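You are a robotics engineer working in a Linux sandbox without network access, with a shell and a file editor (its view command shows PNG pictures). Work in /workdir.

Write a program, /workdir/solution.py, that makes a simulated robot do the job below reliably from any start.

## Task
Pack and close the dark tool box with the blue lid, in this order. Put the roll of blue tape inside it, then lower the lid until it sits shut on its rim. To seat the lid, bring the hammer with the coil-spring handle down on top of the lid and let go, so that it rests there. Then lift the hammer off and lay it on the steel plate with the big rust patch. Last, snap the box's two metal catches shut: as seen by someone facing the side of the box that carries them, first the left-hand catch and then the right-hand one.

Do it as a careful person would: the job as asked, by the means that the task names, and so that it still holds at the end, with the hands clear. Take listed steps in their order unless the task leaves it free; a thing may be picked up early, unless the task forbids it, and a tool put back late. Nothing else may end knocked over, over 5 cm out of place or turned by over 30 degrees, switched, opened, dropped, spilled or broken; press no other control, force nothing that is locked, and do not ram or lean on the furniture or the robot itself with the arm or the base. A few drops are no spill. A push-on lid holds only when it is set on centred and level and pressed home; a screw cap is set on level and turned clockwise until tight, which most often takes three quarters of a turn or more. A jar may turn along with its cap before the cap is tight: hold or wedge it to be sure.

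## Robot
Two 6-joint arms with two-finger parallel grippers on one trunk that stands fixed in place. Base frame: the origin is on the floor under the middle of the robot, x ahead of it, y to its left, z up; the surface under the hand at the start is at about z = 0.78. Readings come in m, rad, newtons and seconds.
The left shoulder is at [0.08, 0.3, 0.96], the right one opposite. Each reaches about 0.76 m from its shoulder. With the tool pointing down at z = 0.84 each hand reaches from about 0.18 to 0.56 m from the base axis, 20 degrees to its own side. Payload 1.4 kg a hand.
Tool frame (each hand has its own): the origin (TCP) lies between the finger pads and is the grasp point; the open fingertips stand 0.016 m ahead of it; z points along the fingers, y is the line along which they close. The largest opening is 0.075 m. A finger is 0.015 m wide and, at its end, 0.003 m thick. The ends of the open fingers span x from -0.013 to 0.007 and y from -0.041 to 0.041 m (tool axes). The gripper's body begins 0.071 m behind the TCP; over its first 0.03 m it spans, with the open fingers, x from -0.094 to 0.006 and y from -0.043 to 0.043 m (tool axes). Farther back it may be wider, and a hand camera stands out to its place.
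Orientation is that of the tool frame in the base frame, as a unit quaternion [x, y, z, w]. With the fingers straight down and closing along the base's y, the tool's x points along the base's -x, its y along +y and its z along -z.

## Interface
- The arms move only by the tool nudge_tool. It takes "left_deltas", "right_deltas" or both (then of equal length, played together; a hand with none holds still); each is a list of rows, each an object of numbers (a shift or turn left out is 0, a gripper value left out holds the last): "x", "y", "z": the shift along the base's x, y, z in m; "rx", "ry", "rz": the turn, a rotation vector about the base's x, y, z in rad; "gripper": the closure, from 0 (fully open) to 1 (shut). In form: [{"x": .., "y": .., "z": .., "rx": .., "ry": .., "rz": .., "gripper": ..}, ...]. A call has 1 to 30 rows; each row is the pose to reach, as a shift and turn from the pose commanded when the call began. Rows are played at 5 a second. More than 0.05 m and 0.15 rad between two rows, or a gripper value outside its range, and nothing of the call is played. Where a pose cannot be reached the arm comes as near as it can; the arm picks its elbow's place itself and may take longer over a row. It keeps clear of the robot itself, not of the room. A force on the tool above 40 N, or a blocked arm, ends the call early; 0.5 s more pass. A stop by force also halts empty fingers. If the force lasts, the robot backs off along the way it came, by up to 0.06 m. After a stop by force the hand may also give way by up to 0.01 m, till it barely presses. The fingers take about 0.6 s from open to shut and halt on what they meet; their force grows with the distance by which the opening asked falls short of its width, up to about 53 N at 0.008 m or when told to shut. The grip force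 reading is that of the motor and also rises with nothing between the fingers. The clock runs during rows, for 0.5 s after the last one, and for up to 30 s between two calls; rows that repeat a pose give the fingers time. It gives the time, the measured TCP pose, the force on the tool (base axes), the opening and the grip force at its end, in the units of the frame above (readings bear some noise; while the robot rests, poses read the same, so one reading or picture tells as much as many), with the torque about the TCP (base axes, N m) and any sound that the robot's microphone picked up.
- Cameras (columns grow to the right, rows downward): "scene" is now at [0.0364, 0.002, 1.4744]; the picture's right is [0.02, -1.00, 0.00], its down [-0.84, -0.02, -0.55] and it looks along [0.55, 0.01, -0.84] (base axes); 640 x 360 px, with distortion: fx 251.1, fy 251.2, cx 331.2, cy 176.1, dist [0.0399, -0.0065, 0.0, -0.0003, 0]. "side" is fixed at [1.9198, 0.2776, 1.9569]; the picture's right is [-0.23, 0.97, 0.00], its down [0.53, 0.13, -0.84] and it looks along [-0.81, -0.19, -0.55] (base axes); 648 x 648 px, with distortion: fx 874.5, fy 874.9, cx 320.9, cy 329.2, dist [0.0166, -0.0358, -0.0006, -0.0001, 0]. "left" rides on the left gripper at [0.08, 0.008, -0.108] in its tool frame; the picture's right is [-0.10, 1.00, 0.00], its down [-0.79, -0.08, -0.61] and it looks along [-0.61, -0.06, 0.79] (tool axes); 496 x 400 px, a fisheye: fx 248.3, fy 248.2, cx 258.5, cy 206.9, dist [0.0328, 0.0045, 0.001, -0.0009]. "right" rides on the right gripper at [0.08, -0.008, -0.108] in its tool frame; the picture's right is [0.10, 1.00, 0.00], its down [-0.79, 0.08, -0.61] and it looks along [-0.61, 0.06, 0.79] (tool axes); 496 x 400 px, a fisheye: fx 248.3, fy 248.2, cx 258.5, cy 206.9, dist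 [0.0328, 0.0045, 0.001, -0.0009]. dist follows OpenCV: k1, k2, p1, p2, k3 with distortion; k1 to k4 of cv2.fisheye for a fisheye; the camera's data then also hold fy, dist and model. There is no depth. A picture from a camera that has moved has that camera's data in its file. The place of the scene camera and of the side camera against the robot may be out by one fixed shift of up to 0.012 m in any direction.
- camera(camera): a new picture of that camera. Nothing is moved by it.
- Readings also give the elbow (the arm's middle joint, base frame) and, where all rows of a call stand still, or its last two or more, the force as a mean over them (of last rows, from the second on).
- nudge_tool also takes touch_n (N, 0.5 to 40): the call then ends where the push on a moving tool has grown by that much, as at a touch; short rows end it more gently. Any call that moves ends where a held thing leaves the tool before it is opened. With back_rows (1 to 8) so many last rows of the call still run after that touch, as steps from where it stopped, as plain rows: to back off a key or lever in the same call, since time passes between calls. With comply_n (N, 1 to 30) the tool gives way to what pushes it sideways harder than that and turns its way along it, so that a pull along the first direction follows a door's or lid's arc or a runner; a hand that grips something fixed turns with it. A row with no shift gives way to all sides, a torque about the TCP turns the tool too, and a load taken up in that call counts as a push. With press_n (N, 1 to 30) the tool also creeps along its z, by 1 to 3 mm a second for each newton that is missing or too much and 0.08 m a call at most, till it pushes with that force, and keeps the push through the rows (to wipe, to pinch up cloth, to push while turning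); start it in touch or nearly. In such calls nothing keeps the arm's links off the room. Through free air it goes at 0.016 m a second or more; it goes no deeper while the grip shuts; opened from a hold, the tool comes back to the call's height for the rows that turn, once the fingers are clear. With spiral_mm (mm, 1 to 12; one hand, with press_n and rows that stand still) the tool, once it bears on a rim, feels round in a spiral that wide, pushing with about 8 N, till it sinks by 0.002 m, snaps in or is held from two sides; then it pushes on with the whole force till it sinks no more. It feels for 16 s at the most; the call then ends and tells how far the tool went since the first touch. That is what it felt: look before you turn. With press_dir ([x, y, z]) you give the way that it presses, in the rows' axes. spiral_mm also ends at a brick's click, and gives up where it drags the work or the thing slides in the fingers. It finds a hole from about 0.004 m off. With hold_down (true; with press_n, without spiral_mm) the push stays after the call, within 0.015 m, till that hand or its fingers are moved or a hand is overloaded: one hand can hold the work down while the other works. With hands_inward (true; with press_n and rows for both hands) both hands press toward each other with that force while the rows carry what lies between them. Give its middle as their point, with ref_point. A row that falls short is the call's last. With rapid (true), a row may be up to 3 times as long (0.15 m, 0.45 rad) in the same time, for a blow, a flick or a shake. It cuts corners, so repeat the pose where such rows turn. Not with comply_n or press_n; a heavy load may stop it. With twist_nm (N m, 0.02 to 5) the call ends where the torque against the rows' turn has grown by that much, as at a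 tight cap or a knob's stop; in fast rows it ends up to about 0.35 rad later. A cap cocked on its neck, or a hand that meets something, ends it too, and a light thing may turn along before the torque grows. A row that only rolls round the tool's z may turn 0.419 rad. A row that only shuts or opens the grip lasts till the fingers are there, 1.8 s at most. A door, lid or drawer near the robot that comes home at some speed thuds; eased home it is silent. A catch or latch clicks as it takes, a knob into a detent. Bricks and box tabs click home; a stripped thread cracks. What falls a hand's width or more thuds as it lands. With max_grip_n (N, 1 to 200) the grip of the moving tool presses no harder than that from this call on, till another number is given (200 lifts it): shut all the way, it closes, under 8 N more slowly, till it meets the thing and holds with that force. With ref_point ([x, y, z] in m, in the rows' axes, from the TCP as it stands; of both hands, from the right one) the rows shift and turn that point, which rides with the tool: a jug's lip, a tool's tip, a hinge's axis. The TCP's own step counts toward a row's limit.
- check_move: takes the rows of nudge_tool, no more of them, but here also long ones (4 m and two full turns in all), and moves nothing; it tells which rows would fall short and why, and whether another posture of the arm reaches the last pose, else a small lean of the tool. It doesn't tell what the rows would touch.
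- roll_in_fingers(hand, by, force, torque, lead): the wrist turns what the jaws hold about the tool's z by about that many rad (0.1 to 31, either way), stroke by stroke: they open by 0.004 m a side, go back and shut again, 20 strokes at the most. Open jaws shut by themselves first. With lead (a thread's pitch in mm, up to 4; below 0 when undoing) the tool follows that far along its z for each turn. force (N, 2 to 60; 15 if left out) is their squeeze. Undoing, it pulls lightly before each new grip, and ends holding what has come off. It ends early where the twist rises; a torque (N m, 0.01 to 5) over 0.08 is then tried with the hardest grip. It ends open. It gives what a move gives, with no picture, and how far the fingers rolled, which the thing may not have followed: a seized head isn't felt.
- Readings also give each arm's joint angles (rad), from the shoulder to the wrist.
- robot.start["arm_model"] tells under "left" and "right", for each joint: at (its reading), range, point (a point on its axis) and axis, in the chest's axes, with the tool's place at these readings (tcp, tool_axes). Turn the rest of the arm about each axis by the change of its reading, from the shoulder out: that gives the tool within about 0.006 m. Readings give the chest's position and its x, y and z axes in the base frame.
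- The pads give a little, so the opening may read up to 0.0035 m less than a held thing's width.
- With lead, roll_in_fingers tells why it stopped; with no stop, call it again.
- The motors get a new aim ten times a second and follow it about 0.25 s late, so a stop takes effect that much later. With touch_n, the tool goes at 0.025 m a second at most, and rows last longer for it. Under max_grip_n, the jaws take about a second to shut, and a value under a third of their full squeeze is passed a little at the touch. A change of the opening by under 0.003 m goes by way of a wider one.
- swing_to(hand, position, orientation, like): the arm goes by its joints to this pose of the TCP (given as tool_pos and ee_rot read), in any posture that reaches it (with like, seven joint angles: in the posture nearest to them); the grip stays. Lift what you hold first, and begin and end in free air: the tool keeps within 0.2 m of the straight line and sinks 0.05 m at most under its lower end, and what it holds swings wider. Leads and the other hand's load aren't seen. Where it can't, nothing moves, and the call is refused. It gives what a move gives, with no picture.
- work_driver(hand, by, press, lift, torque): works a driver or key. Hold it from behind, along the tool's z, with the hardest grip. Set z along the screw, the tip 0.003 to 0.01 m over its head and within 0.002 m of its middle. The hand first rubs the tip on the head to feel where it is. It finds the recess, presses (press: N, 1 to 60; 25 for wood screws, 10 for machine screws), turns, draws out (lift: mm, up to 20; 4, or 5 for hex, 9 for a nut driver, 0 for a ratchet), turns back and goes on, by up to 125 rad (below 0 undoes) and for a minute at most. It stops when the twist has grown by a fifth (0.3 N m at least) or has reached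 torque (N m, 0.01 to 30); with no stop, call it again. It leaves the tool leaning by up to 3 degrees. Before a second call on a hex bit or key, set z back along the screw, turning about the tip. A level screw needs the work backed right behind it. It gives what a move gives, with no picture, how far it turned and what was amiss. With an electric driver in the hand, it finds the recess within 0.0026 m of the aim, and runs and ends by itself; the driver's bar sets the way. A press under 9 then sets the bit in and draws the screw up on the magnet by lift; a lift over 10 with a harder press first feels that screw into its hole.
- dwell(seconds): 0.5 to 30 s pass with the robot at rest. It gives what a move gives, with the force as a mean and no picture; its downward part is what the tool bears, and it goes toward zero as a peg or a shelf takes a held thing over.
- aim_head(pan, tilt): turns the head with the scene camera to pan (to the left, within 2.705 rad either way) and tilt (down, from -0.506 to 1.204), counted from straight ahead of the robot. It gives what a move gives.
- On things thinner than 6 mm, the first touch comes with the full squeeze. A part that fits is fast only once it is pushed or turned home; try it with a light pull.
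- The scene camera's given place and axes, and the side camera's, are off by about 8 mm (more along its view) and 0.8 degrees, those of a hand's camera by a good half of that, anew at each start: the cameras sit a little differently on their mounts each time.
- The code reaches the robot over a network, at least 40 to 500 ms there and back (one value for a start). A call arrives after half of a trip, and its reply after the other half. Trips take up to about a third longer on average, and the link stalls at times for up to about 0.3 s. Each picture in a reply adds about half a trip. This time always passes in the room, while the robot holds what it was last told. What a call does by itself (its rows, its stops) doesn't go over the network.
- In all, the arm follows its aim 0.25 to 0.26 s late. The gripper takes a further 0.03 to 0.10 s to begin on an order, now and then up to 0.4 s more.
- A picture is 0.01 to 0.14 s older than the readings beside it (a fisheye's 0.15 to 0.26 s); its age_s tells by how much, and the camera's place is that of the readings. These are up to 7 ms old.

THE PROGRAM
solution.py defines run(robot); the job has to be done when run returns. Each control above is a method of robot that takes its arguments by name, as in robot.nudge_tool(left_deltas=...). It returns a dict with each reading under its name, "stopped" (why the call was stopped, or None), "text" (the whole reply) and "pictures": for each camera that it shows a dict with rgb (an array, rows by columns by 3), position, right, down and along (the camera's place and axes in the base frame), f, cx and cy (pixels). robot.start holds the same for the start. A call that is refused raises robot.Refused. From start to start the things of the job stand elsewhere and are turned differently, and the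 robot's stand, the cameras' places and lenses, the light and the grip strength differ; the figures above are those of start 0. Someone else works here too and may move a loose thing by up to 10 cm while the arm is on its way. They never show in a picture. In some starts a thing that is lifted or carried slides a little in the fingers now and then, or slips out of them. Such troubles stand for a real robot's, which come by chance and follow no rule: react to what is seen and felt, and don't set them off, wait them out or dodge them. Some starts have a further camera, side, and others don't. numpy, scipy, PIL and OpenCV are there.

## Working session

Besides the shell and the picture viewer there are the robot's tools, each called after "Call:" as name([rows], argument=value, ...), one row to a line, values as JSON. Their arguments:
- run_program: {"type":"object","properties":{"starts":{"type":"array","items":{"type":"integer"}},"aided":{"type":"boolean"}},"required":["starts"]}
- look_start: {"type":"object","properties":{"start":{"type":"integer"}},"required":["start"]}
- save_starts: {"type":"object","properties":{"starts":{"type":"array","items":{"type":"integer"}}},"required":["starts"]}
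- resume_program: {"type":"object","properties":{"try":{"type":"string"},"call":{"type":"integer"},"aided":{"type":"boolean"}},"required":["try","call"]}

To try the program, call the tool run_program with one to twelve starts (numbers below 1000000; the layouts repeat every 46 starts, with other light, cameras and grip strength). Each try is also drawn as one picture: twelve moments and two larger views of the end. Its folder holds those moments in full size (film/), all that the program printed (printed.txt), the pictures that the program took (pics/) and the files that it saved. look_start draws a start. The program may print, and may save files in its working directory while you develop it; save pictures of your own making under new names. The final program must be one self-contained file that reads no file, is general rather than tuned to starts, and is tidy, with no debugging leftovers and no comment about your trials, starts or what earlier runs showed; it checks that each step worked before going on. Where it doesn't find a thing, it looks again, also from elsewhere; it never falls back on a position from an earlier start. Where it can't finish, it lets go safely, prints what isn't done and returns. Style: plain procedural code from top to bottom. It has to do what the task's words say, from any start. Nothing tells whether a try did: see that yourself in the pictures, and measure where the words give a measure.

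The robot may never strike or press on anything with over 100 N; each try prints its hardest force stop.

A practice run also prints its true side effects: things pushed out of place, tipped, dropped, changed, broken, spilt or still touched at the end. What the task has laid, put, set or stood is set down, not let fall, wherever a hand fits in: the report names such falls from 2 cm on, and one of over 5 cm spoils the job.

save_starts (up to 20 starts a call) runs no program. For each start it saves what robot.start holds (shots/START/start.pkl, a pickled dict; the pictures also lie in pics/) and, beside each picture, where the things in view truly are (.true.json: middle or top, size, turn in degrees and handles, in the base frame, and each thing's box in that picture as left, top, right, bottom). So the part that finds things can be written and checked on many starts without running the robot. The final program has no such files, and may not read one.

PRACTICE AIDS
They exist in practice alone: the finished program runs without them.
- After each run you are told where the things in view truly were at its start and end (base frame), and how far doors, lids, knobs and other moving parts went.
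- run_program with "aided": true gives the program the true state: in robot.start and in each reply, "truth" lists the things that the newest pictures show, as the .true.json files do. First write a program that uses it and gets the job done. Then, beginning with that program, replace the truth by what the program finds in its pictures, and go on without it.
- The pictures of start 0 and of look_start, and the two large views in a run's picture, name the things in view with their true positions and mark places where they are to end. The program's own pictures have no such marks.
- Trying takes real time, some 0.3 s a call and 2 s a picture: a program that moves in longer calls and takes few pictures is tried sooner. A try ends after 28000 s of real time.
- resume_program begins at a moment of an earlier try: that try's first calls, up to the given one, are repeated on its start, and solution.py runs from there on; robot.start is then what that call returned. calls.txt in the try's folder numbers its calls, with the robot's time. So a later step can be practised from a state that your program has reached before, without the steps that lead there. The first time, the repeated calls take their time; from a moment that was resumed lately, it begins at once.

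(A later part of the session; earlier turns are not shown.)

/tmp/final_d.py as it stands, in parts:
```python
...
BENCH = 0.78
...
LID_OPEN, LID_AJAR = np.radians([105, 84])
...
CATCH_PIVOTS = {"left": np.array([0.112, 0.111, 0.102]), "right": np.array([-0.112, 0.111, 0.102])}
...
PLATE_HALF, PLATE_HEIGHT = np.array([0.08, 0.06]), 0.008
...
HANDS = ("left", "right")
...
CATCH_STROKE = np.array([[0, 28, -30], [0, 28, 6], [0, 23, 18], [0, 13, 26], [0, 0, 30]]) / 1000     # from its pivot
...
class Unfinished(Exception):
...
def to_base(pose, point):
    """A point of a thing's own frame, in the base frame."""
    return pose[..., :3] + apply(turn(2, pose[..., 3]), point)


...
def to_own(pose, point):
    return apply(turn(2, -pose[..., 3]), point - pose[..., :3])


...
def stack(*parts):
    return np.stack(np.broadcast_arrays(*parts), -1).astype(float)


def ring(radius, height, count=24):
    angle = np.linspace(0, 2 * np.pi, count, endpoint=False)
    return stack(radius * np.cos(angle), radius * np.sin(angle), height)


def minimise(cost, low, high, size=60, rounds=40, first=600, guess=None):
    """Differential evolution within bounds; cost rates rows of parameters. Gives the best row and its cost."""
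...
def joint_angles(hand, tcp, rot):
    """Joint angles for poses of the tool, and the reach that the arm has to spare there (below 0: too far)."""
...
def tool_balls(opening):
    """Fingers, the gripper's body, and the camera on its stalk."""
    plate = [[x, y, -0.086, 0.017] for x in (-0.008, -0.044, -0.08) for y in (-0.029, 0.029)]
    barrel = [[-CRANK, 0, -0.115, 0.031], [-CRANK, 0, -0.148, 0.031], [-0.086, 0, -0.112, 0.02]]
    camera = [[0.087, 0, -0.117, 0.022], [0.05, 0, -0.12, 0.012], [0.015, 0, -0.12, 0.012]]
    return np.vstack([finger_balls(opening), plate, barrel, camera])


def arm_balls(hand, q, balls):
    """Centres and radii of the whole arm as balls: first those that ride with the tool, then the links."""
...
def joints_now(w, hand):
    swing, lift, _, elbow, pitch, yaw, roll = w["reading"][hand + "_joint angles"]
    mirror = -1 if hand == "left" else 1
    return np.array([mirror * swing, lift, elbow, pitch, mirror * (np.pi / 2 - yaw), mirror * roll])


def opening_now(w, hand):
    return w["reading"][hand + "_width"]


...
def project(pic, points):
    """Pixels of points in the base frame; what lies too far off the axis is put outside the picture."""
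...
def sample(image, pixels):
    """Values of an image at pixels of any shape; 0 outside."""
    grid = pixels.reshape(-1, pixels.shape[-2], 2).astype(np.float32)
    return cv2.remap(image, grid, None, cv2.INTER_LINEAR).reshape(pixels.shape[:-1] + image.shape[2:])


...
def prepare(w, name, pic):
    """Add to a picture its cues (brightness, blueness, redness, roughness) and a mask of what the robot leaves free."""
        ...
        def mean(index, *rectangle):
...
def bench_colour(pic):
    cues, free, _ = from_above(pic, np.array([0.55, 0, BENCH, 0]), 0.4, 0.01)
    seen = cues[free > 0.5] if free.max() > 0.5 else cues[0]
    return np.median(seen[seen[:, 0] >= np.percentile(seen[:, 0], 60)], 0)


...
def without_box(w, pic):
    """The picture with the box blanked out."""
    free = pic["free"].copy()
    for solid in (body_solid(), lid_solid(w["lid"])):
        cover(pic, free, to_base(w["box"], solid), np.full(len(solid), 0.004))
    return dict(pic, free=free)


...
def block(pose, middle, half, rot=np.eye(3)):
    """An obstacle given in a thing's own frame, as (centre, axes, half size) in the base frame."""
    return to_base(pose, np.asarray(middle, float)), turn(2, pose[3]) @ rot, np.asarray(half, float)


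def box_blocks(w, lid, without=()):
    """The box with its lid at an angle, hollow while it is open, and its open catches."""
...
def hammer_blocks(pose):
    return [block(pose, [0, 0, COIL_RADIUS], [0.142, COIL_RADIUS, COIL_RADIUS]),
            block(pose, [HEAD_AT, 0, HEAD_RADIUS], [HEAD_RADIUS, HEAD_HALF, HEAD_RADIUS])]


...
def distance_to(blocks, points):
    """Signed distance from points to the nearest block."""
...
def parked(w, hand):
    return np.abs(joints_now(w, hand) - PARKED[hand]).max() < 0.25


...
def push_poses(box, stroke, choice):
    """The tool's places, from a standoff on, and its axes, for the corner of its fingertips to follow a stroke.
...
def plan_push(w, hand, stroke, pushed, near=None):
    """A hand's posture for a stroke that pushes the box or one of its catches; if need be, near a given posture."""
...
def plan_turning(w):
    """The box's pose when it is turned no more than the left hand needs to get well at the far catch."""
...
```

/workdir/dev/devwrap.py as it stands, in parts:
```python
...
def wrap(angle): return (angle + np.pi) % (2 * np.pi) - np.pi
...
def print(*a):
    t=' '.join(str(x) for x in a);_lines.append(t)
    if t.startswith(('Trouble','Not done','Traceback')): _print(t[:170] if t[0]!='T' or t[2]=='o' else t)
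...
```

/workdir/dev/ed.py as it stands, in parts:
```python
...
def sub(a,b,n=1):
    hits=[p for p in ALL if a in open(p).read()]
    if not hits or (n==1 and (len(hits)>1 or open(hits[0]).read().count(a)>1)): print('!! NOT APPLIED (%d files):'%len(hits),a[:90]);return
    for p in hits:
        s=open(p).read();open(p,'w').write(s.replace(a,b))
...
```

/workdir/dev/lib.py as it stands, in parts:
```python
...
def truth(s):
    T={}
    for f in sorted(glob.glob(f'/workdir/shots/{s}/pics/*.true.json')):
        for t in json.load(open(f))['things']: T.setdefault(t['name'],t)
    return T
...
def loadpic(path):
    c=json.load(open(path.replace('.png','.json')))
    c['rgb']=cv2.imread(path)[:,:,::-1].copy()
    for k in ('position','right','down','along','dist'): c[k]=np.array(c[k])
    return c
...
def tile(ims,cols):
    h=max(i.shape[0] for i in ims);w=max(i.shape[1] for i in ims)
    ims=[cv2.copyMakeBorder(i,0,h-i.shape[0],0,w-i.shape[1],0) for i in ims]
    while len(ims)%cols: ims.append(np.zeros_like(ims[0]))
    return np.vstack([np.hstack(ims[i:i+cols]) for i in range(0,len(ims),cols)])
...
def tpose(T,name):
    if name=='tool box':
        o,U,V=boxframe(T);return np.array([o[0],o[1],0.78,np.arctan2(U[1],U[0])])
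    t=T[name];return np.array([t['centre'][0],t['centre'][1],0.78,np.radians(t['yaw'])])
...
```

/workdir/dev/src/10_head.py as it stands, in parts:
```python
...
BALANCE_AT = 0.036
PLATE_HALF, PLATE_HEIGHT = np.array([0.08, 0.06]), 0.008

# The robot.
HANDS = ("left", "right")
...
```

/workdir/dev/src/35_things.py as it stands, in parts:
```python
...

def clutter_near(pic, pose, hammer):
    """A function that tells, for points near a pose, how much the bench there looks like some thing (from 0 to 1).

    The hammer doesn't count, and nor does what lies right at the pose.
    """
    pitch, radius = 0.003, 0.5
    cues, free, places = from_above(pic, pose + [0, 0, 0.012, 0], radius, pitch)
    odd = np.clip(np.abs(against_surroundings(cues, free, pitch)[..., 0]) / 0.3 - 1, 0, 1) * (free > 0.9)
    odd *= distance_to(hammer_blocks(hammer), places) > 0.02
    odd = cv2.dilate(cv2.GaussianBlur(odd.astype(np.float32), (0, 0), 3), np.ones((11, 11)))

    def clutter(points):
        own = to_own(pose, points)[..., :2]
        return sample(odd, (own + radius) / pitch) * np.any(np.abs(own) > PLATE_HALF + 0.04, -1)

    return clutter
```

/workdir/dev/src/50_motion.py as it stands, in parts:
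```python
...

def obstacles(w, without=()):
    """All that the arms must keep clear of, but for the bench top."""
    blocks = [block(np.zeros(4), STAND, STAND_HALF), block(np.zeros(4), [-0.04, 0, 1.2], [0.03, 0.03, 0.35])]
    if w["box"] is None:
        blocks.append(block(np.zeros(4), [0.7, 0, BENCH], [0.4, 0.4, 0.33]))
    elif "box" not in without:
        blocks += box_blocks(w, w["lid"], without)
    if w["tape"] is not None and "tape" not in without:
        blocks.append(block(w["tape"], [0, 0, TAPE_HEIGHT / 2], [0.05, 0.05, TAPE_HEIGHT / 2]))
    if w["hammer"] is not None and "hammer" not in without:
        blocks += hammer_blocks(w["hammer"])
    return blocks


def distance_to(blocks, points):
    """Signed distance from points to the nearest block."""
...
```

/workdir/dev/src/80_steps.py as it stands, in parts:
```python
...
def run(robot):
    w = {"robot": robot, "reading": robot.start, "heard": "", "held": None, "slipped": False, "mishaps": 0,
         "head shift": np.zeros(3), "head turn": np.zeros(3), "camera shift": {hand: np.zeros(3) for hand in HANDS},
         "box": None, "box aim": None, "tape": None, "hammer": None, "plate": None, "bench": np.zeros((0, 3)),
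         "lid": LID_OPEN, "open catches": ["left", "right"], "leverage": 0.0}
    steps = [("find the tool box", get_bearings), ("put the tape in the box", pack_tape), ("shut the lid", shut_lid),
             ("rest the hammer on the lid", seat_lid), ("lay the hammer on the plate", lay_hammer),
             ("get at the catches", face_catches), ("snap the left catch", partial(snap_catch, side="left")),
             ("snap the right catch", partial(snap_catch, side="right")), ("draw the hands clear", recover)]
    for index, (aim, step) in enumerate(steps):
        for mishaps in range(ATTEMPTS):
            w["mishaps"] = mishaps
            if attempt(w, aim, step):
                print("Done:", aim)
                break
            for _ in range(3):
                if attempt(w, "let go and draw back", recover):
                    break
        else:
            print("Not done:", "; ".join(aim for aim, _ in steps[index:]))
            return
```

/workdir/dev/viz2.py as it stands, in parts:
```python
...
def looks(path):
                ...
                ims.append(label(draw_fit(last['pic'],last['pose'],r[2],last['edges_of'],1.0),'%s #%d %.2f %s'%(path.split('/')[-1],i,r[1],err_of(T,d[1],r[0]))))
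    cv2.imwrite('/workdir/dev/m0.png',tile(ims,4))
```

```bash
cd /workdir; python3 - <<'EOF'
import pickle,glob,numpy as np,os,json
first={}
for path in sorted(glob.glob('runs/01[3-9]_*')+glob.glob('runs/02*')):
    if not os.path.exists(path+'/log.pkl'): continue
    log=pickle.load(open(path+'/log.pkl','rb'));T={}
    for n,k,r in log:
        for t in r.get('truth',[]): T.setdefault(t['name'],t)
    s=int(path.split('start')[1])
    if 'angle grinder' in T and 'fine grinding disc' in T:
        o=np.array(T['fine grinding disc']['centre'])*[1,1,0]
        first[s]=T
        if len(first)<4:
            for n in T:
                if 'grind' in n or 'spindle' in n or 'weld' in n or 'brush' in n or 'file' in n: print(s,n,np.round(np.array(T[n]['centre'])-o,3),{k:v for k,v in T[n].items() if k in('size','yaw','tilt','foot_top_z')})
names=set()
for T in first.values(): names|=set(T)
print(names)
EOF
```

```text
1 fine grinding disc [0.    0.    0.789] {'size': [0.115, 0.115, 0.018], 'yaw': 120.0, 'tilt': 180, 'foot_top_z': [0.78, 0.798]}
1 wire brush [0.152 0.03  0.8  ] {'size': [0.266, 0.03, 0.04], 'yaw': 90.0, 'tilt': 0, 'foot_top_z': [0.78, 0.82]}
1 flat file [0.232 0.038 0.789] {'size': [0.365, 0.029, 0.029], 'yaw': 90.0, 'tilt': 2, 'foot_top_z': [0.768, 0.81]}
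1 spindle lock button [ 0.327 -0.225  0.87 ] {}
1 coarse grinding disc [ 0.309 -0.237  0.797] {'size': [0.115, 0.115, 0.018], 'yaw': -171.0, 'tilt': 171, 'foot_top_z': [0.78, 0.815]}
1 grinder switch [ 0.414 -0.254  0.832] {}
1 angle grinder [ 0.429 -0.218  0.824] {'size': [0.29, 0.076, 0.071], 'yaw': -171.0, 'tilt': 171, 'foot_top_z': [0.767, 0.881]}
10 fine grinding disc [0.    0.    0.789] {'size': [0.115, 0.115, 0.018], 'yaw': 120.0, 'tilt': 180, 'foot_top_z': [0.78, 0.798]}
10 wire brush [0.152 0.03  0.8  ] {'size': [0.266, 0.03, 0.04], 'yaw': 90.0, 'tilt': 0, 'foot_top_z': [0.78, 0.82]}
10 coarse grinding disc [ 0.309 -0.237  0.797] {'size': [0.115, 0.115, 0.018], 'yaw': -171.0, 'tilt': 171, 'foot_top_z': [0.78, 0.815]}
10 flat file [0.232 0.038 0.789] {'size': [0.365, 0.029, 0.029], 'yaw': 90.0, 'tilt': 2, 'foot_top_z': [0.768, 0.81]}
10 angle grinder [ 0.429 -0.218  0.824] {'size': [0.29, 0.076, 0.071], 'yaw': -171.0, 'tilt': 171, 'foot_top_z': [0.767, 0.881]}
121 fine grinding disc [0.    0.    0.789] {'size': [0.115, 0.115, 0.018], 'yaw': 120.0, 'tilt': 180, 'foot_top_z': [0.78, 0.798]}
121 coarse grinding disc [ 0.309 -0.237  0.797] {'size': [0.115, 0.115, 0.018], 'yaw': -171.0, 'tilt': 171, 'foot_top_z': [0.78, 0.815]}
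121 wire brush [0.152 0.03  0.8  ] {'size': [0.266, 0.03, 0.04], 'yaw': 90.0, 'tilt': 0, 'foot_top_z': [0.78, 0.82]}
121 spindle lock button [ 0.327 -0.225  0.87 ] {}
121 angle grinder [ 0.429 -0.218  0.824] {'size': [0.29, 0.076, 0.071], 'yaw': -171.0, 'tilt': 171, 'foot_top_z': [0.767, 0.881]}
121 grinder switch [ 0.414 -0.254  0.832] {}
121 flat file [0.232 0.038 0.789] {'size': [0.365, 0.029, 0.029], 'yaw': 90.0, 'tilt': 2, 'foot_top_z': [0.768, 0.81]}
{'small bolt', 'rusty base plate', 'fine grinding disc', 'tube offcut', 'wire brush', 'fibre sanding disc', 'weld spatter', 'spindle lock button', 'angle grinder', 'flat file', 'grinder switch', 'spigot tube', 'offcut tin', 'masking tape', 'tool box lid', 'grinder plug', 'chipping hammer', 'coarse grinding disc', 'tool box', 'vice jaw', 'left tool box catch', 'right tool box catch', 'vice screw bar', 'socket switch'}
```

```bash
cd /workdir; cat dev/lib.py; cat > dev/t_near.py <<'EOF'
"t_near.py rundirs: the least room between the arms and the bystanders, at the end of each logged call"
import sys,os; sys.path.insert(0,'/workdir/dev')
from viz2 import *
def bystanders(o):
    "blocks of the bystanders, from the true place of the fine grinding disc"
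    P=lambda x,y,yaw:np.array([o[0]+x,o[1]+y,BENCH,np.radians(yaw)])
    return {'grinder':[block(P(0.309,-0.237,9),[0.035,0,0.047],[0.055,0.038,0.047]),block(P(0.309,-0.237,9),[0.17,0,0.036],[0.1,0.036,0.036]),block(P(0.309,-0.237,9),[0,0,0.016],[0.05,0.05,0.016])],
            'brush':[block(P(0.152,0.03,90),[0,0,0.02],[0.133,0.015,0.02])],
            'file':[block(P(0.232,0.038,90),[0,0,0.012],[0.182,0.015,0.012])],
            'tin':[block(P(0.052,-1.24,0),[0,0,0.055],[0.05,0.05,0.055])]}
if __name__=='__main__':
  for path in sys.argv[1:]:
    if not os.path.exists(path+'/log.pkl'): continue
    log=pickle.load(open(path+'/log.pkl','rb'));o=None
    for n,k,r in log:
        for t in r.get('truth',[]):
            if t['name']=='fine grinding disc': o=t['centre']
    if o is None: continue
    B=bystanders(o);best={n:(9,0,'') for n in B}
    for i,(n,k,r) in enumerate(log):
        if 'left_tool_pos' not in r: continue
        w={'reading':r}
        for hand in HANDS:
            c,rad=arm_balls(hand,joints_now(w,hand),tool_balls(opening_now(w,hand)))
            for name,bl in B.items():
                d=distance_to(bl,c)-rad
                if d.min()<best[name][0]: best[name]=(d.min(),i,hand[0]+str(d.argmin()))
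    s=int(path.split('start')[1])
    near=['%s %.0f #%d/%d %s'%(n,1000*v[0],v[1],len(log),v[2]) for n,v in best.items() if v[0]<0.035]
    if near: print(path.split('/')[-1],'L%d'%(s%46),*near,sep=' | ')
EOF
python3 dev/t_near.py runs/01[3-9]_* runs/02[0-9]_*
```

```text
import json,pickle,glob,numpy as np,cv2
from scipy.spatial.transform import Rotation as Rot
def truth(s):
    T={}
    for f in sorted(glob.glob(f'/workdir/shots/{s}/pics/*.true.json')):
        for t in json.load(open(f))['things']: T.setdefault(t['name'],t)
    return T
def start(s): return pickle.load(open(f'/workdir/shots/{s}/start.pkl','rb'))
def project(c,P):
    P=np.asarray(P,float); d=P-np.asarray(c['position'])
    x=d@np.asarray(c['right']);y=d@np.asarray(c['down']);z=d@np.asarray(c['along'])
    k=c['dist']
    if c['model']=='fisheye':
        r=np.hypot(x,y)+1e-12; t=np.arctan2(r,z);t2=t*t
        s=t*(1+t2*(k[0]+t2*(k[1]+t2*(k[2]+t2*k[3]))))/r; a=x*s;b=y*s
    else:
        x=x/z;y=y/z;r2=x*x+y*y;s=1+r2*(k[0]+r2*(k[1]+r2*k[4]))
        a=x*s+2*k[2]*x*y+k[3]*(r2+2*x*x);b=y*s+k[2]*(r2+2*y*y)+2*k[3]*x*y
    return np.stack([c['f']*a+c['cx'],c['fy']*b+c['cy']],-1)
def loadpic(path):
    c=json.load(open(path.replace('.png','.json')))
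    c['rgb']=cv2.imread(path)[:,:,::-1].copy()
    for k in ('position','right','down','along','dist'): c[k]=np.array(c[k])
    return c
def rect(c,o,e1,e2,r1,r2,res,grid=0.02,g=0.7):
    a=np.arange(r1[0],r1[1],res);b=np.arange(r2[1],r2[0],-res)
    A,B=np.meshgrid(a,b)
    uv=project(c,np.asarray(o)+A[...,None]*np.asarray(e1)+B[...,None]*np.asarray(e2)).astype(np.float32)
    im=cv2.remap(np.ascontiguousarray(c['rgb'][:,:,::-1]),uv[...,0],uv[...,1],cv2.INTER_CUBIC)
    im=np.clip(255*(im/255.)**g,0,255).astype(np.uint8)
    if grid:
        for x in np.arange(np.ceil(r1[0]/grid),r1[1]/grid):
            for y in np.arange(np.ceil(r2[0]/grid),r2[1]/grid):
                cv2.circle(im,(int(round((x*grid-r1[0])/res)),int(round((r2[1]-y*grid)/res))),3 if (x%5==0 and y%5==0) else 1,(0,0,255) if x==0 or y==0 else (0,255,255),-1)
    return im
def boxframe(T):
    b=T['tool box'];y=np.radians(b['yaw']+180)
    l=T['tool box lid']
    d=np.array(b['centre'][:2])-np.array(l['pivot'][:2])
    if 'left tool box catch' in T and 'right tool box catch' in T:
        d=np.array(T['left tool box catch']['pivot'])-np.array(T['right tool box catch']['pivot']); y=np.arctan2(d[1],d[0])
    return np.array([b['centre'][0],b['centre'][1],0]),np.array([np.cos(y),np.sin(y),0]),np.array([-np.sin(y),np.cos(y),0])
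def tile(ims,cols):
    h=max(i.shape[0] for i in ims);w=max(i.shape[1] for i in ims)
    ims=[cv2.copyMakeBorder(i,0,h-i.shape[0],0,w-i.shape[1],0) for i in ims]
    while len(ims)%cols: ims.append(np.zeros_like(ims[0]))
    return np.vstack([np.hstack(ims[i:i+cols]) for i in range(0,len(ims),cols)])
from scipy.optimize import least_squares
import itertools
def moved_cam(c,x,about=None):
    R=Rot.from_rotvec(x[3:6]).as_matrix();c=dict(c)
    p=np.array(c['position']);a=p if about is None else np.array(about)
    c['position']=a+R@(p-a)+x[:3]
    for k in ('right','down','along'): c[k]=R@np.array(c[k])
    return c
def corners(t):
    y=np.radians(t['yaw']);R=Rot.from_euler('z',y).as_matrix()
    return np.array(t['centre'])+(np.array(list(itertools.product((-.5,.5),repeat=3)))*t['size'])@R.T
def truecam(c,things,about=None,verbose=False):
    ts=[t for t in things if 'box' in t and 'size' in t and t['tilt'] in (0,1,2,180)]
    if len(ts)<2: return None
    C=[corners(t) for t in ts];B=np.array([t['box'] for t in ts],float)
    h,w=c['rgb'].shape[:2]
    ok=(B>[-50,-50,-50,-50])&(B<[w+50,h+50,w+50,h+50])
    def res(x):
        cc=moved_cam(c,x,about);r=[]
        for k in C:
            uv=project(cc,k);r.append(np.r_[uv.min(0),uv.max(0)])
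        return np.r_[((np.array(r)-B)*ok).ravel()/0.5,x[:3]/0.01,x[3:]/0.05]
    s=least_squares(res,np.zeros(6),loss='soft_l1')
    if verbose: print([t['name'] for t in ts],np.round(s.fun[:-6].reshape(-1,4)*0.5,1))
    return moved_cam(c,s.x,about),s.x,np.median(np.abs(s.fun[:-6]))*0.5,len(ts)
def loadsrc(g,*skip):
    for f in sorted(glob.glob('/workdir/dev/src/*.py')):
        exec(compile(open(f).read(),f,'exec'),g)
def tpose(T,name):
    if name=='tool box':
        o,U,V=boxframe(T);return np.array([o[0],o[1],0.78,np.arctan2(U[1],U[0])])
    t=T[name];return np.array([t['centre'][0],t['centre'][1],0.78,np.radians(t['yaw'])])
def wrap(angle): return (angle + np.pi) % (2 * np.pi) - np.pi
013_start1 | L1 | grinder 6 #120/147 l25
013_start26 | L26 | grinder 11 #149/178 l25
013_start94 | L2 | grinder 18 #169/198 l25
014_start121 | L29 | grinder -25 #171/277 l25
014_start13 | L13 | grinder 32 #125/152 l25
014_start14 | L14 | brush 26 #111/145 l25
014_start15 | L15 | grinder 23 #134/162 l25
015_start140 | L2 | grinder 8 #165/192 l25
015_start167 | L29 | grinder -25 #182/215 l25
015_start213 | L29 | grinder -32 #167/196 l25
015_start32 | L32 | brush 8 #147/236 l4 | file -2 #149/236 l0
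016_start31 | L31 | grinder -47 #136/163 l25
016_start32 | L32 | grinder 32 #123/151 l25
016_start37 | L37 | grinder 11 #123/150 l25
016_start41 | L41 | grinder 28 #178/205 l25
018_start186 | L2 | grinder 14 #165/195 l25
018_start259 | L29 | grinder -37 #194/249 l25
019_start232 | L2 | grinder 10 #160/188 l25
019_start305 | L29 | grinder -18 #185/214 l25
019_start351 | L29 | grinder -21 #211/243 l25
021_start278 | L2 | grinder 2 #245/274 l25
021_start397 | L29 | grinder -11 #257/280 l25 | file 35 #245/280 l25
022_start324 | L2 | grinder 4 #219/247 l25
022_start370 | L2 | grinder 10 #204/235 l25
022_start443 | L29 | grinder -14 #199/222 l25 | file 26 #189/222 l25
022_start489 | L29 | grinder -12 #210/231 l25 | file 33 #198/231 l25
025_start489 | L29 | grinder -12 #196/218 l25 | file 31 #184/218 l25
029_start213 | L29 | grinder -15 #194/217 l25 | file 28 #184/217 l25
029_start32 | L32 | grinder 28 #152/179 l25
029_start351 | L29 | grinder -13 #189/218 l25 | file 26 #184/218 l25
029_start42518 | L14 | brush 25 #145/179 l25
```

```bash
cd /workdir; cat > dev/t_grind.py <<'EOF'
"t_grind.py: postures for the far catch in all layouts, and the room to the bystanders"
import sys,os; sys.path.insert(0,'/workdir/dev')
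from t_near import *
import viz2
from multiprocessing import Pool
def world(s):
    T=truth(s);o=T['fine grinding disc']['centre'];box=tpose(T,'tool box');pl=tpose(T,'rusty base plate')
    w={'box':box,'lid':0.0,'tape':None,'hammer':pl+[0,0,0.008,0],'open catches':['left','right'],'held':None,'grinder':None}
    return w,o
def rooms(w,o,hand,stroke,choice):
    tcps,rot=push_poses(w['box'],stroke,choice);q=joint_angles(hand,tcps,rot)[0];c,rad=arm_balls(hand,q,tool_balls(0.0))
    return {n:(distance_to(bl,c)-rad).min() for n,bl in bystanders(o).items()},c[:,25,2].min()-0.022-BENCH,(c[...,2]-rad)[:,16:].min()-BENCH
def one(s):
    w,o=world(s);b0=w['box'];w['box']=plan_turning(w);st=CATCH_PIVOTS['left']+CATCH_STROKE
    ch,cost=plan_push(w,'left',st,'left');r,cam,low=rooms(w,o,'left',st,ch)
    g=to_own(w['box'],np.array([o[0]+0.309,o[1]-0.237,BENCH]))[:2]-CATCH_PIVOTS['left'][:2]
    return 'L%2d turn %2.0f cost %.2f heading %.2f dip %.2f roll %5.2f | disc from catch %4.0f %4.0f | cam bottom %3.0f lowest %3.0f | grinder %4.0f brush %4.0f file %4.0f'%(s,np.degrees(w['box'][3]-b0[3]),cost,*ch[1:],*(1000*g),1000*cam,1000*low,1000*r['grinder'],1000*r['brush'],1000*r['file'])
if __name__=='__main__':
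    with Pool(os.cpu_count()) as p: print('\n'.join(p.map(one,range(46))))
EOF
nproc; OMP_NUM_THREADS=1 OPENBLAS_NUM_THREADS=1 python3 dev/t_grind.py
```

```text
2
L 0 turn  0 cost 0.13 heading -1.32 dip 0.28 roll  1.30 | disc from catch  245  159 | cam bottom  64 lowest  58 | grinder  129 brush   69 file  117
L 1 turn  0 cost 0.13 heading -1.30 dip 0.28 roll  1.28 | disc from catch   89  159 | cam bottom  61 lowest  57 | grinder   -2 brush   73 file   39
L 2 turn 10 cost 0.30 heading -0.97 dip 0.15 roll  1.57 | disc from catch   37  220 | cam bottom  70 lowest  42 | grinder   -1 brush  114 file   74
L 3 turn  0 cost 0.13 heading -1.28 dip 0.28 roll  1.45 | disc from catch  384  199 | cam bottom  77 lowest  57 | grinder  273 brush  209 file  266
L 4 turn  0 cost 0.12 heading -1.38 dip 0.30 roll  1.37 | disc from catch  175  275 | cam bottom  72 lowest  59 | grinder   79 brush  160 file  131
L 5 turn  0 cost 0.17 heading -1.09 dip 0.28 roll  1.57 | disc from catch   88  315 | cam bottom  87 lowest  56 | grinder   72 brush  179 file  152
L 6 turn  0 cost 0.10 heading -1.26 dip 0.35 roll -1.57 | disc from catch  216  150 | cam bottom  96 lowest  63 | grinder  114 brush   79 file  109
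L 7 turn  0 cost 0.16 heading -1.11 dip 0.26 roll  1.46 | disc from catch  136  273 | cam bottom  74 lowest  54 | grinder   83 brush  134 file  115
L 8 turn  0 cost 0.14 heading -1.22 dip 0.26 roll  1.30 | disc from catch  121  192 | cam bottom  61 lowest  55 | grinder   40 brush   77 file   51
L 9 turn  0 cost 0.15 heading -1.17 dip 0.30 roll  1.57 | disc from catch  163  292 | cam bottom  89 lowest  57 | grinder  106 brush  182 file  161
L10 turn  0 cost 0.12 heading -1.39 dip 0.29 roll  1.24 | disc from catch  175  233 | cam bottom  59 lowest  59 | grinder   66 brush  113 file   88
L11 turn  0 cost 0.13 heading -1.12 dip 0.35 roll -1.57 | disc from catch  175  157 | cam bottom  96 lowest  63 | grinder   92 brush   69 file   91
L12 turn  0 cost 0.14 heading -1.26 dip 0.27 roll  1.37 | disc from catch  231  192 | cam bottom  68 lowest  56 | grinder  126 brush   81 file  117
L13 turn  0 cost 0.20 heading -1.02 dip 0.27 roll  1.57 | disc from catch   69  217 | cam bottom  85 lowest  54 | grinder   23 brush  115 file   84
L14 turn  0 cost 0.12 heading -1.30 dip 0.26 roll  1.26 | disc from catch  175  133 | cam bottom  58 lowest  56 | grinder   65 brush   25 file   55
L15 turn  0 cost 0.14 heading -1.25 dip 0.27 roll  1.39 | disc from catch  127  213 | cam bottom  70 lowest  56 | grinder   46 brush  104 file   75
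L16 turn  0 cost 0.12 heading -1.40 dip 0.33 roll  1.57 | disc from catch  169  344 | cam bottom  93 lowest  61 | grinder  102 brush  221 file  209
L17 turn  0 cost 0.18 heading -1.06 dip 0.29 roll  1.57 | disc from catch   81  354 | cam bottom  87 lowest  56 | grinder   90 brush  217 file  185
L18 turn  0 cost 0.12 heading -1.35 dip 0.30 roll  1.49 | disc from catch  175  260 | cam bottom  82 lowest  58 | grinder   85 brush  150 file  126
L19 turn  0 cost 0.18 heading -1.12 dip 0.28 roll  1.57 | disc from catch  141  186 | cam bottom  87 lowest  55 | grinder   75 brush  112 file  105
L20 turn  0 cost 0.13 heading -1.32 dip 0.27 roll  1.25 | disc from catch  249  192 | cam bottom  58 lowest  57 | grinder  135 brush   81 file  121
L21 turn  0 cost 0.10 heading -1.51 dip 0.35 roll  1.43 | disc from catch  295  275 | cam bottom  83 lowest  63 | grinder  163 brush  205 file  203
L22 turn  0 cost 0.10 heading -1.27 dip 0.35 roll -1.57 | disc from catch  175  123 | cam bottom  96 lowest  63 | grinder   73 brush   43 file   64
L23 turn  0 cost 0.13 heading -1.11 dip 0.35 roll -1.57 | disc from catch  175  126 | cam bottom  96 lowest  63 | grinder   89 brush   43 file   84
L24 turn  0 cost 0.13 heading -1.30 dip 0.29 roll  1.47 | disc from catch  151  285 | cam bottom  79 lowest  57 | grinder   79 brush  168 file  137
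L25 turn  0 cost 0.15 heading -1.19 dip 0.24 roll  1.25 | disc from catch  161  340 | cam bottom  54 lowest  54 | grinder  110 brush  192 file  169
L26 turn  0 cost 0.14 heading -1.23 dip 0.27 roll  1.41 | disc from catch   73  192 | cam bottom  72 lowest  55 | grinder   -8 brush   86 file   60
L27 turn  0 cost 0.12 heading -1.19 dip 0.35 roll -1.57 | disc from catch  144  192 | cam bottom  96 lowest  63 | grinder   64 brush   78 file   83
L28 turn  0 cost 0.11 heading -1.21 dip 0.35 roll -1.57 | disc from catch  200  230 | cam bottom  96 lowest  63 | grinder  110 brush  147 file  157
L29 turn 20 cost 0.25 heading -0.98 dip 0.18 roll  1.57 | disc from catch   39  171 | cam bottom  74 lowest  45 | grinder   -8 brush   82 file   53
L30 turn  0 cost 0.29 heading -0.96 dip 0.15 roll  1.57 | disc from catch   70  274 | cam bottom  70 lowest  42 | grinder   53 brush  138 file  106
L31 turn  0 cost 0.32 heading -0.90 dip 0.16 roll  1.24 | disc from catch  -25  152 | cam bottom  42 lowest  42 | grinder  -24 brush   57 file   42
L32 turn  0 cost 0.12 heading -1.31 dip 0.29 roll  1.24 | disc from catch  117  192 | cam bottom  59 lowest  59 | grinder   28 brush   88 file   49
L33 turn  0 cost 0.12 heading -1.36 dip 0.31 roll  1.55 | disc from catch  152  168 | cam bottom  89 lowest  59 | grinder   51 brush  101 file   84
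L34 turn  0 cost 0.14 heading -1.21 dip 0.29 roll  1.56 | disc from catch  175  262 | cam bottom  87 lowest  57 | grinder  102 brush  150 file  136
L35 turn  0 cost 0.09 heading -1.38 dip 0.35 roll -1.57 | disc from catch  277  174 | cam bottom  96 lowest  63 | grinder  154 brush  156 file  177
L36 turn  0 cost 0.16 heading -1.20 dip 0.29 roll  1.57 | disc from catch  176  198 | cam bottom  88 lowest  56 | grinder   96 brush  119 file  117
L37 turn  0 cost 0.13 heading -1.29 dip 0.28 roll  1.44 | disc from catch   93  192 | cam bottom  76 lowest  56 | grinder    3 brush   85 file   65
L38 turn  0 cost 0.14 heading -1.20 dip 0.24 roll  1.25 | disc from catch  287  211 | cam bottom  54 lowest  54 | grinder  190 brush  139 file  186
L39 turn  0 cost 0.13 heading -1.34 dip 0.29 roll  1.30 | disc from catch  155  312 | cam bottom  64 lowest  58 | grinder   73 brush  184 file  150
L40 turn  0 cost 0.15 heading -1.23 dip 0.29 roll  1.57 | disc from catch  147  246 | cam bottom  88 lowest  56 | grinder   65 brush  165 file  137
L41 turn  0 cost 0.14 heading -1.21 dip 0.27 roll  1.44 | disc from catch  118  192 | cam bottom  74 lowest  55 | grinder   38 brush   87 file   63
L42 turn  0 cost 0.13 heading -1.24 dip 0.31 roll  1.35 | disc from catch  226  192 | cam bottom  71 lowest  60 | grinder  126 brush   82 file  117
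L43 turn  6 cost 0.26 heading -1.01 dip 0.18 roll  1.57 | disc from catch  108  171 | cam bottom  74 lowest  45 | grinder   57 brush   73 file   71
L44 turn  0 cost 0.13 heading -1.31 dip 0.27 roll  1.26 | disc from catch  246  192 | cam bottom  60 lowest  57 | grinder  133 brush   80 file  119
L45 turn  0 cost 0.14 heading -1.06 dip 0.35 roll -1.57 | disc from catch  175  109 | cam bottom  95 lowest  62 | grinder   91 brush   34 file   79
```

```bash
cd /workdir; cat > /tmp/q.py <<'EOF'
import sys; sys.path.insert(0,'/workdir/dev')
from viz2 import *
ims=[];seen=set()
paths=sorted(glob.glob('runs/03*')+glob.glob('runs/028*')+glob.glob('runs/027*'))
for p in paths:
    s=int(p.split('start')[1]);T=truth(s%46);o=T['fine grinding disc']['centre']
    f=sorted(glob.glob(p+'/pics/*_scene.png'))[-2];c=loadpic(f);c['axes']=np.stack([c['right'],c['down'],c['along']],-1)
    u,v=project(c,np.array([o[0]+0.40,o[1]-0.22,0.82])).astype(int)
    im=cv2.copyMakeBorder(c['rgb'][:,:,::-1],60,60,60,60,0)[v+15:v+105,u+15:u+105]
    im=cv2.resize(im,(180,180),interpolation=cv2.INTER_CUBIC);cv2.putText(im,'L%d'%(s%46),(3,14),0,0.5,(0,255,255),1);ims.append(im)
cv2.imwrite('dev/m0.png',tile(ims,9))
EOF
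python3 /tmp/q.py
```

```text
(no output)
```

View /workdir/dev/m0.png

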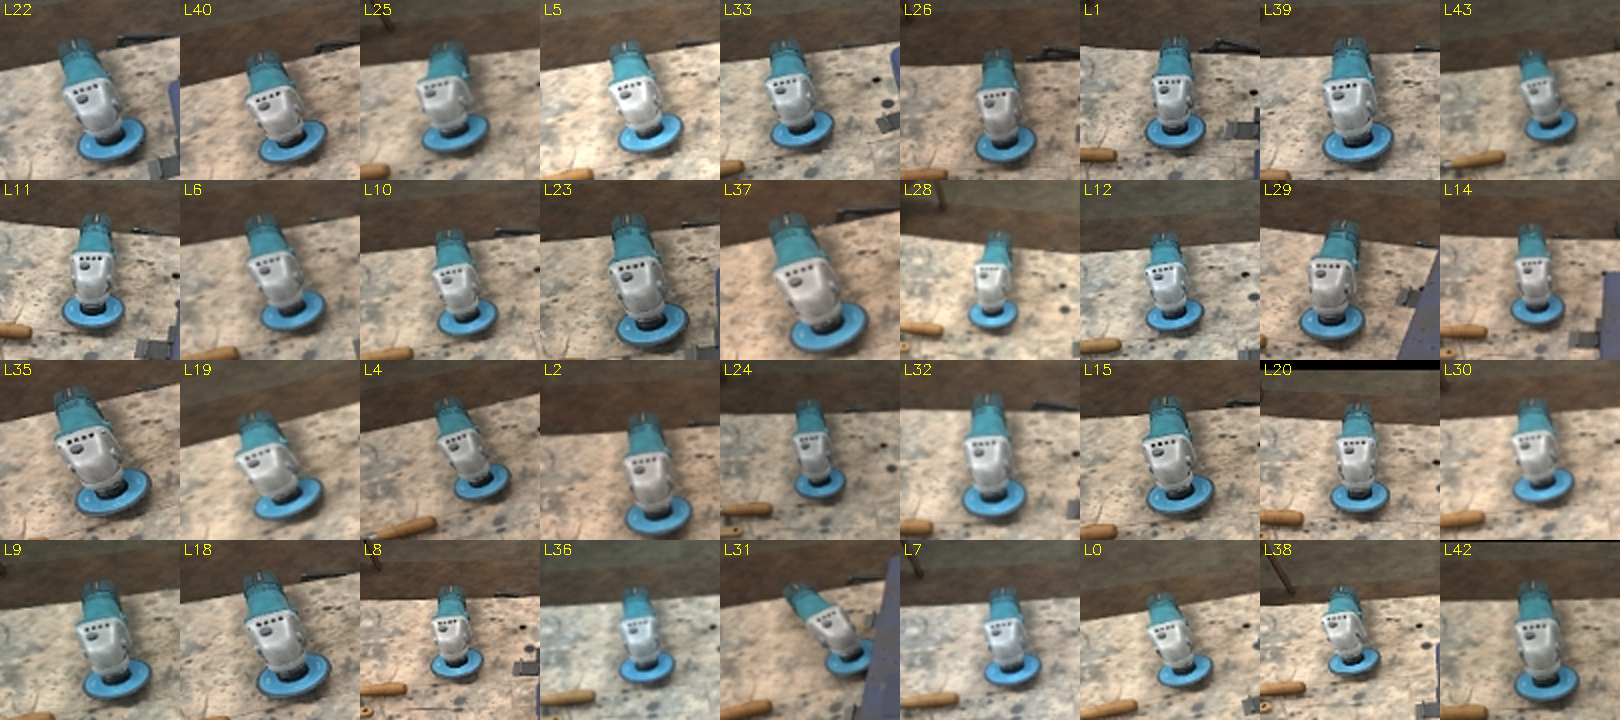

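```bash
cd /workdir; python3 - <<'EOF'
exec(open('/workdir/dev/ed.py').read())
sub('''PLATE_HALF, PLATE_HEIGHT = np.array([0.08, 0.06]), 0.008
''','''PLATE_HALF, PLATE_HEIGHT = np.array([0.08, 0.06]), 0.008
GRINDER_PARTS = [(-0.05, 0.05, 0.05, 0.03), (-0.02, 0.09, 0.038, 0.094), (0.07, 0.27, 0.036, 0.075)]      # see below
''')
sub('''        blocks += hammer_blocks(w["hammer"])
    return blocks
''','''        blocks += hammer_blocks(w["hammer"])
    if w["grinder"] is not None:
        blocks += grinder_blocks(w["grinder"])
    return blocks
''')
sub('''def obstacles(w, without=()):''','''def grinder_blocks(pose):
    """Disc, head and body of the angle grinder, which lies on the bench with its own x leading away from its disc."""
    return [block(pose, [0, 0, 0.016], [0.05, 0.05, 0.016]), block(pose, [0.035, 0, 0.047], [0.055, 0.038, 0.047]),
            block(pose, [0.17, 0, 0.036], [0.1, 0.036, 0.036])]


def obstacles(w, without=()):''')
sub('''GRINDER_PARTS = [(-0.05, 0.05, 0.05, 0.03), (-0.02, 0.09, 0.038, 0.094), (0.07, 0.27, 0.036, 0.075)]      # see below
''','')
EOF
cat > /tmp/q.py <<'EOF'
import sys,os; sys.path.insert(0,'/workdir/dev')
from t_grind import *
def one(s):
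    w,o=world(s);w['grinder']=np.array([o[0]+0.309,o[1]-0.237,BENCH,np.radians(9)]);b0=w['box'];st=CATCH_PIVOTS['left']+CATCH_STROKE;out=[]
    for a in (-6,0,6,10,15,20):
        w['box']=b0+[0,0,0,np.radians(a)]
        ch,cost=plan_push(w,'left',st,'left');r,cam,low=rooms(w,o,'left',st,ch)
        gap=distance_to(box_blocks(w,0.0),to_base(w['grinder'],ring(0.058,0.02))).min()
        out.append('L%2d turn %3.0f cost %.2f heading %.2f dip %.2f roll %5.2f | cam bottom %3.0f lowest %3.0f | grinder %4.0f brush %4.0f file %4.0f | box-disc %3.0f'%(s,a,cost,*ch[1:],1000*cam,1000*low,1000*r['grinder'],1000*r['brush'],1000*r['file'],1000*gap))
    return '\n'.join(out)
with Pool(2) as p: print('\n\n'.join(p.map(one,[1,2,13,26,29,31,37])))
EOF
OMP_NUM_THREADS=1 OPENBLAS_NUM_THREADS=1 python3 /tmp/q.py
```

```text
L 1 turn  -6 cost 0.20 heading -0.97 dip 0.35 roll  1.07 | cam bottom  55 lowest  55 | grinder   26 brush   61 file   37 | box-disc 109
L 1 turn   0 cost 0.15 heading -1.11 dip 0.35 roll  1.22 | cam bottom  66 lowest  66 | grinder   29 brush   58 file   44 | box-disc 105
L 1 turn   6 cost 0.13 heading -1.14 dip 0.35 roll -1.57 | cam bottom  96 lowest  63 | grinder   42 brush   66 file   56 | box-disc  89
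L 1 turn  10 cost 0.11 heading -1.23 dip 0.35 roll -1.57 | cam bottom  96 lowest  63 | grinder   50 brush   63 file   57 | box-disc  77
L 1 turn  15 cost 0.10 heading -1.32 dip 0.35 roll -1.57 | cam bottom  96 lowest  63 | grinder   61 brush   57 file   65 | box-disc  66
L 1 turn  20 cost 0.09 heading -1.37 dip 0.35 roll -1.57 | cam bottom  96 lowest  63 | grinder   74 brush   54 file   79 | box-disc  56

L 2 turn  -6 cost 3.90 heading -0.61 dip 0.04 roll  1.57 | cam bottom  56 lowest  31 | grinder    2 brush  144 file   92 | box-disc 165
L 2 turn   0 cost 1.83 heading -0.72 dip 0.19 roll  1.34 | cam bottom  54 lowest  47 | grinder    6 brush  126 file   79 | box-disc 155
L 2 turn   6 cost 0.58 heading -0.82 dip 0.24 roll  1.33 | cam bottom  60 lowest  53 | grinder   14 brush  114 file   73 | box-disc 145
L 2 turn  10 cost 0.34 heading -0.87 dip 0.20 roll  1.27 | cam bottom  50 lowest  50 | grinder   20 brush  102 file   62 | box-disc 137
L 2 turn  15 cost 0.23 heading -0.97 dip 0.25 roll  1.28 | cam bottom  57 lowest  54 | grinder   30 brush   92 file   61 | box-disc 131
L 2 turn  20 cost 0.17 heading -1.08 dip 0.31 roll  1.57 | cam bottom  91 lowest  59 | grinder   34 brush  105 file   84 | box-disc 126

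L13 turn  -6 cost 0.31 heading -0.88 dip 0.21 roll  1.27 | cam bottom  51 lowest  51 | grinder   22 brush  108 file   67 | box-disc 150
L13 turn   0 cost 0.21 heading -0.98 dip 0.25 roll  1.29 | cam bottom  59 lowest  55 | grinder   33 brush   95 file   63 | box-disc 140
L13 turn   6 cost 0.16 heading -1.15 dip 0.31 roll  1.57 | cam bottom  90 lowest  58 | grinder   33 brush  107 file   83 | box-disc 135
L13 turn  10 cost 0.14 heading -1.25 dip 0.29 roll  1.55 | cam bottom  87 lowest  57 | grinder   38 brush   97 file   77 | box-disc 133
L13 turn  15 cost 0.12 heading -1.35 dip 0.30 roll  1.50 | cam bottom  84 lowest  58 | grinder   48 brush   87 file   73 | box-disc 118
L13 turn  20 cost 0.11 heading -1.45 dip 0.32 roll  1.46 | cam bottom  83 lowest  60 | grinder   60 brush   80 file   73 | box-disc 107

L26 turn  -6 cost 0.28 heading -0.76 dip 0.28 roll -1.23 | cam bottom  58 lowest  58 | grinder   28 brush  103 file  100 | box-disc 130
L26 turn   0 cost 0.17 heading -1.02 dip 0.35 roll  1.21 | cam bottom  66 lowest  66 | grinder   29 brush   80 file   54 | box-disc 121
L26 turn   6 cost 0.13 heading -1.22 dip 0.35 roll  1.22 | cam bottom  66 lowest  66 | grinder   29 brush   73 file   49 | box-disc 118
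L26 turn  10 cost 0.12 heading -1.34 dip 0.34 roll  1.26 | cam bottom  69 lowest  65 | grinder   29 brush   71 file   49 | box-disc 108
L26 turn  15 cost 0.10 heading -1.27 dip 0.35 roll -1.57 | cam bottom  96 lowest  63 | grinder   56 brush   75 file   70 | box-disc  94
L26 turn  20 cost 0.10 heading -1.35 dip 0.35 roll -1.57 | cam bottom  96 lowest  63 | grinder   67 brush   77 file   77 | box-disc  83

L29 turn  -6 cost 5.72 heading -0.32 dip 0.16 roll  0.91 | cam bottom  16 lowest  16 | grinder  -14 brush  124 file   75 | box-disc 143
L29 turn   0 cost 3.03 heading -0.30 dip 0.21 roll  0.38 | cam bottom  -4 lowest  -4 | grinder   43 brush  141 file  114 | box-disc 130
L29 turn   6 cost 1.54 heading -0.54 dip 0.25 roll  0.55 | cam bottom   9 lowest   9 | grinder   22 brush   97 file   67 | box-disc 120
L29 turn  10 cost 0.82 heading -0.59 dip 0.29 roll  0.53 | cam bottom  14 lowest  14 | grinder   29 brush   91 file   67 | box-disc 115
L29 turn  15 cost 0.53 heading -0.72 dip 0.32 roll  0.70 | cam bottom  26 lowest  26 | grinder   18 brush   69 file   44 | box-disc 108
L29 turn  20 cost 0.32 heading -0.85 dip 0.22 roll  1.29 | cam bottom  55 lowest  52 | grinder   17 brush   63 file   38 | box-disc 100

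L31 turn  -6 cost 0.88 heading -0.48 dip 0.34 roll  0.31 | cam bottom  14 lowest  14 | grinder   14 brush   78 file   47 | box-disc  95
L31 turn   0 cost 0.58 heading -0.44 dip 0.35 roll -0.58 | cam bottom  24 lowest  24 | grinder   24 brush  129 file  107 | box-disc  88
L31 turn   6 cost 0.45 heading -0.53 dip 0.35 roll -0.73 | cam bottom  33 lowest  33 | grinder   25 brush  116 file  100 | box-disc  83
L31 turn  10 cost 0.37 heading -0.62 dip 0.35 roll -0.86 | cam bottom  41 lowest  41 | grinder   24 brush  104 file   92 | box-disc  80
L31 turn  15 cost 0.21 heading -0.96 dip 0.34 roll  1.20 | cam bottom  63 lowest  63 | grinder   24 brush   48 file   39 | box-disc  70
L31 turn  20 cost 0.15 heading -1.15 dip 0.35 roll  1.21 | cam bottom  66 lowest  66 | grinder   29 brush   54 file   42 | box-disc  56

L37 turn  -6 cost 0.19 heading -0.97 dip 0.32 roll  1.22 | cam bottom  63 lowest  63 | grinder   27 brush   90 file   57 | box-disc 134
L37 turn   0 cost 0.14 heading -1.11 dip 0.35 roll  1.57 | cam bottom  96 lowest  63 | grinder   32 brush  104 file   83 | box-disc 128
L37 turn   6 cost 0.12 heading -1.30 dip 0.34 roll  1.47 | cam bottom  86 lowest  62 | grinder   31 brush   91 file   69 | box-disc 121
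L37 turn  10 cost 0.11 heading -1.47 dip 0.34 roll  1.23 | cam bottom  65 lowest  64 | grinder   30 brush   75 file   47 | box-disc 110
L37 turn  15 cost 0.10 heading -1.32 dip 0.35 roll -1.57 | cam bottom  96 lowest  63 | grinder   66 brush   76 file   76 | box-disc  98
L37 turn  20 cost 0.09 heading -1.37 dip 0.35 roll -1.57 | cam bottom  96 lowest  63 | grinder   80 brush   76 file   87 | box-disc  88
```

```bash
cd /workdir; python3 - <<'EOF'
exec(open('/workdir/dev/ed.py').read())
sub('''    if w["grinder"] is not None:
        blocks += grinder_blocks(w["grinder"])
    return blocks
''','''    if w["grinder"] is not None:
        blocks += grinder_blocks(w["grinder"])
    return blocks
''')
sub('''def clutter_near(pic, pose, hammer):''','''def spot_grinder(pic, middle, radius):
    """The angle grinder: a sky-blue disc and, in line behind its grey head, a teal body."""
    _, bluer, redder, _ = (pic["cues"] - bench_colour(pic)).transpose(2, 0, 1)
    teal = cv2.GaussianBlur((np.clip(-redder / 0.2 - 1, 0, 1) * (bluer > 0.3) * pic["free"]).astype(np.float32), (0, 0), 1.5)
    disc = ring(0.042, 0.016, 16)[3:14]
    body = stack(np.linspace(0.1, 0.19, 4)[:, None], [-0.02, 0, 0.02], 0.065).reshape(-1, 3)
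    head = stack(np.linspace(-0.01, 0.05, 4), 0, 0.08)

    def cost(rows):
        poses = stack(rows[:, 0], rows[:, 1], BENCH, rows[:, 2])[:, None]
        shares = [sample(teal, project(pic, to_base(poses, part))).mean(1) for part in (disc, body, head)]
        return shares[2] - shares[0] - shares[1] - shares[0] * shares[1]

    (x, y, yaw), value = minimise(cost, [*middle[:2] - radius, -3.6], [*middle[:2] + radius, 3.6], 60, 40, 6000)
    return np.array([x, y, BENCH, yaw]), -value / 3


def clutter_near(pic, pose, hammer):''')
sub('''"plate": None, "bench": np.zeros((0, 3)),
         "lid": LID_OPEN,''','''"plate": None, "grinder": None,
         "bench": np.zeros((0, 3)), "lid": LID_OPEN,''')
EOF
cat > dev/t_gr.py <<'EOF'
"t_gr.py rundirs: the grinder in the head's pictures"
import sys,os,time; sys.path.insert(0,'/workdir/dev')
from viz2 import *
from multiprocessing import Pool
def one(path):
    if not os.path.exists(path+'/notes.pkl'): return []
    out=[];s=int(path.split('start')[1]);o=truth(s%46)['fine grinding disc']['centre'];g=np.array([o[0]+0.309,o[1]-0.237,BENCH,np.radians(9)])
    try: L=[x for x in looks(path) if x[3]['name']=='scene' and x[1] and x[1][0]=='find_box' and x[2]['lid']==0 and x[2]['box'] is not None]
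    except Exception as e: return []
    for i,d,w,p,T in L[1:2]+L[-2:]:
        pic=without_box(w,prepare(w,'scene',p));t=time.process_time()
        pose,r=spot_grinder(pic,to_base(w['box'],0.15*X+0.15*Y),0.35);e=pose-g;e[3]=wrap(e[3])
        out.append((path.split('/')[-1],i,r,*(e*[1000,1000,0,57.3])[[0,1,3]],time.process_time()-t,all(parked(w,h) for h in HANDS)))
    return out
if __name__=='__main__':
    with Pool(2) as p: R=sum(p.map(one,sys.argv[1:]),[])
    A=np.array([r[2:] for r in R],float);good=(np.hypot(A[:,1],A[:,2])<40)&(np.abs(A[:,3])<25)
    print(len(A),'good',good.sum(),'rating pct',np.percentile(A[good,0],[0,2,10,50,100]),'err mean',A[good,1:4].mean(0),'sd',A[good,1:4].std(0),'max',np.abs(A[good,1:4]).max(0),'time',A[:,4].mean())
    for r,g in zip(R,good):
        if (not g and (r[2]>0.35 or r[-1])) or (g and r[2]<0.6 and r[-1]): print(r[0],r[1],np.array(r[2:],float))
EOF
OMP_NUM_THREADS=1 OPENBLAS_NUM_THREADS=1 python3 dev/t_gr.py runs/01[5-9]_* runs/02[0-9]_*
```

```text
177 good 135 rating pct [0.22 0.28 0.54 0.73 0.8 ] err mean [ 7.38 -0.63 -1.33] sd [9.07 8.21 1.11] max [23.41 21.89  5.03] time 0.15005243998870058
015_start32 64 [  0.64 -55.48  -5.11  -1.02   0.16   1.  ]
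015_start32 218 [  0.64 -55.89  -5.04  -0.96   0.15   1.  ]
015_start32 226 [  0.64 -53.9   -4.95  -0.97   0.16   1.  ]
016_start31 145 [  0.6   14.55 -73.13  17.17   0.16   0.  ]
026_start95 65 [ 0.54 13.74 10.42 -1.53  0.12  1.  ]
026_start95 151 [ 0.54 13.73 10.79 -1.61  0.1   1.  ]
```

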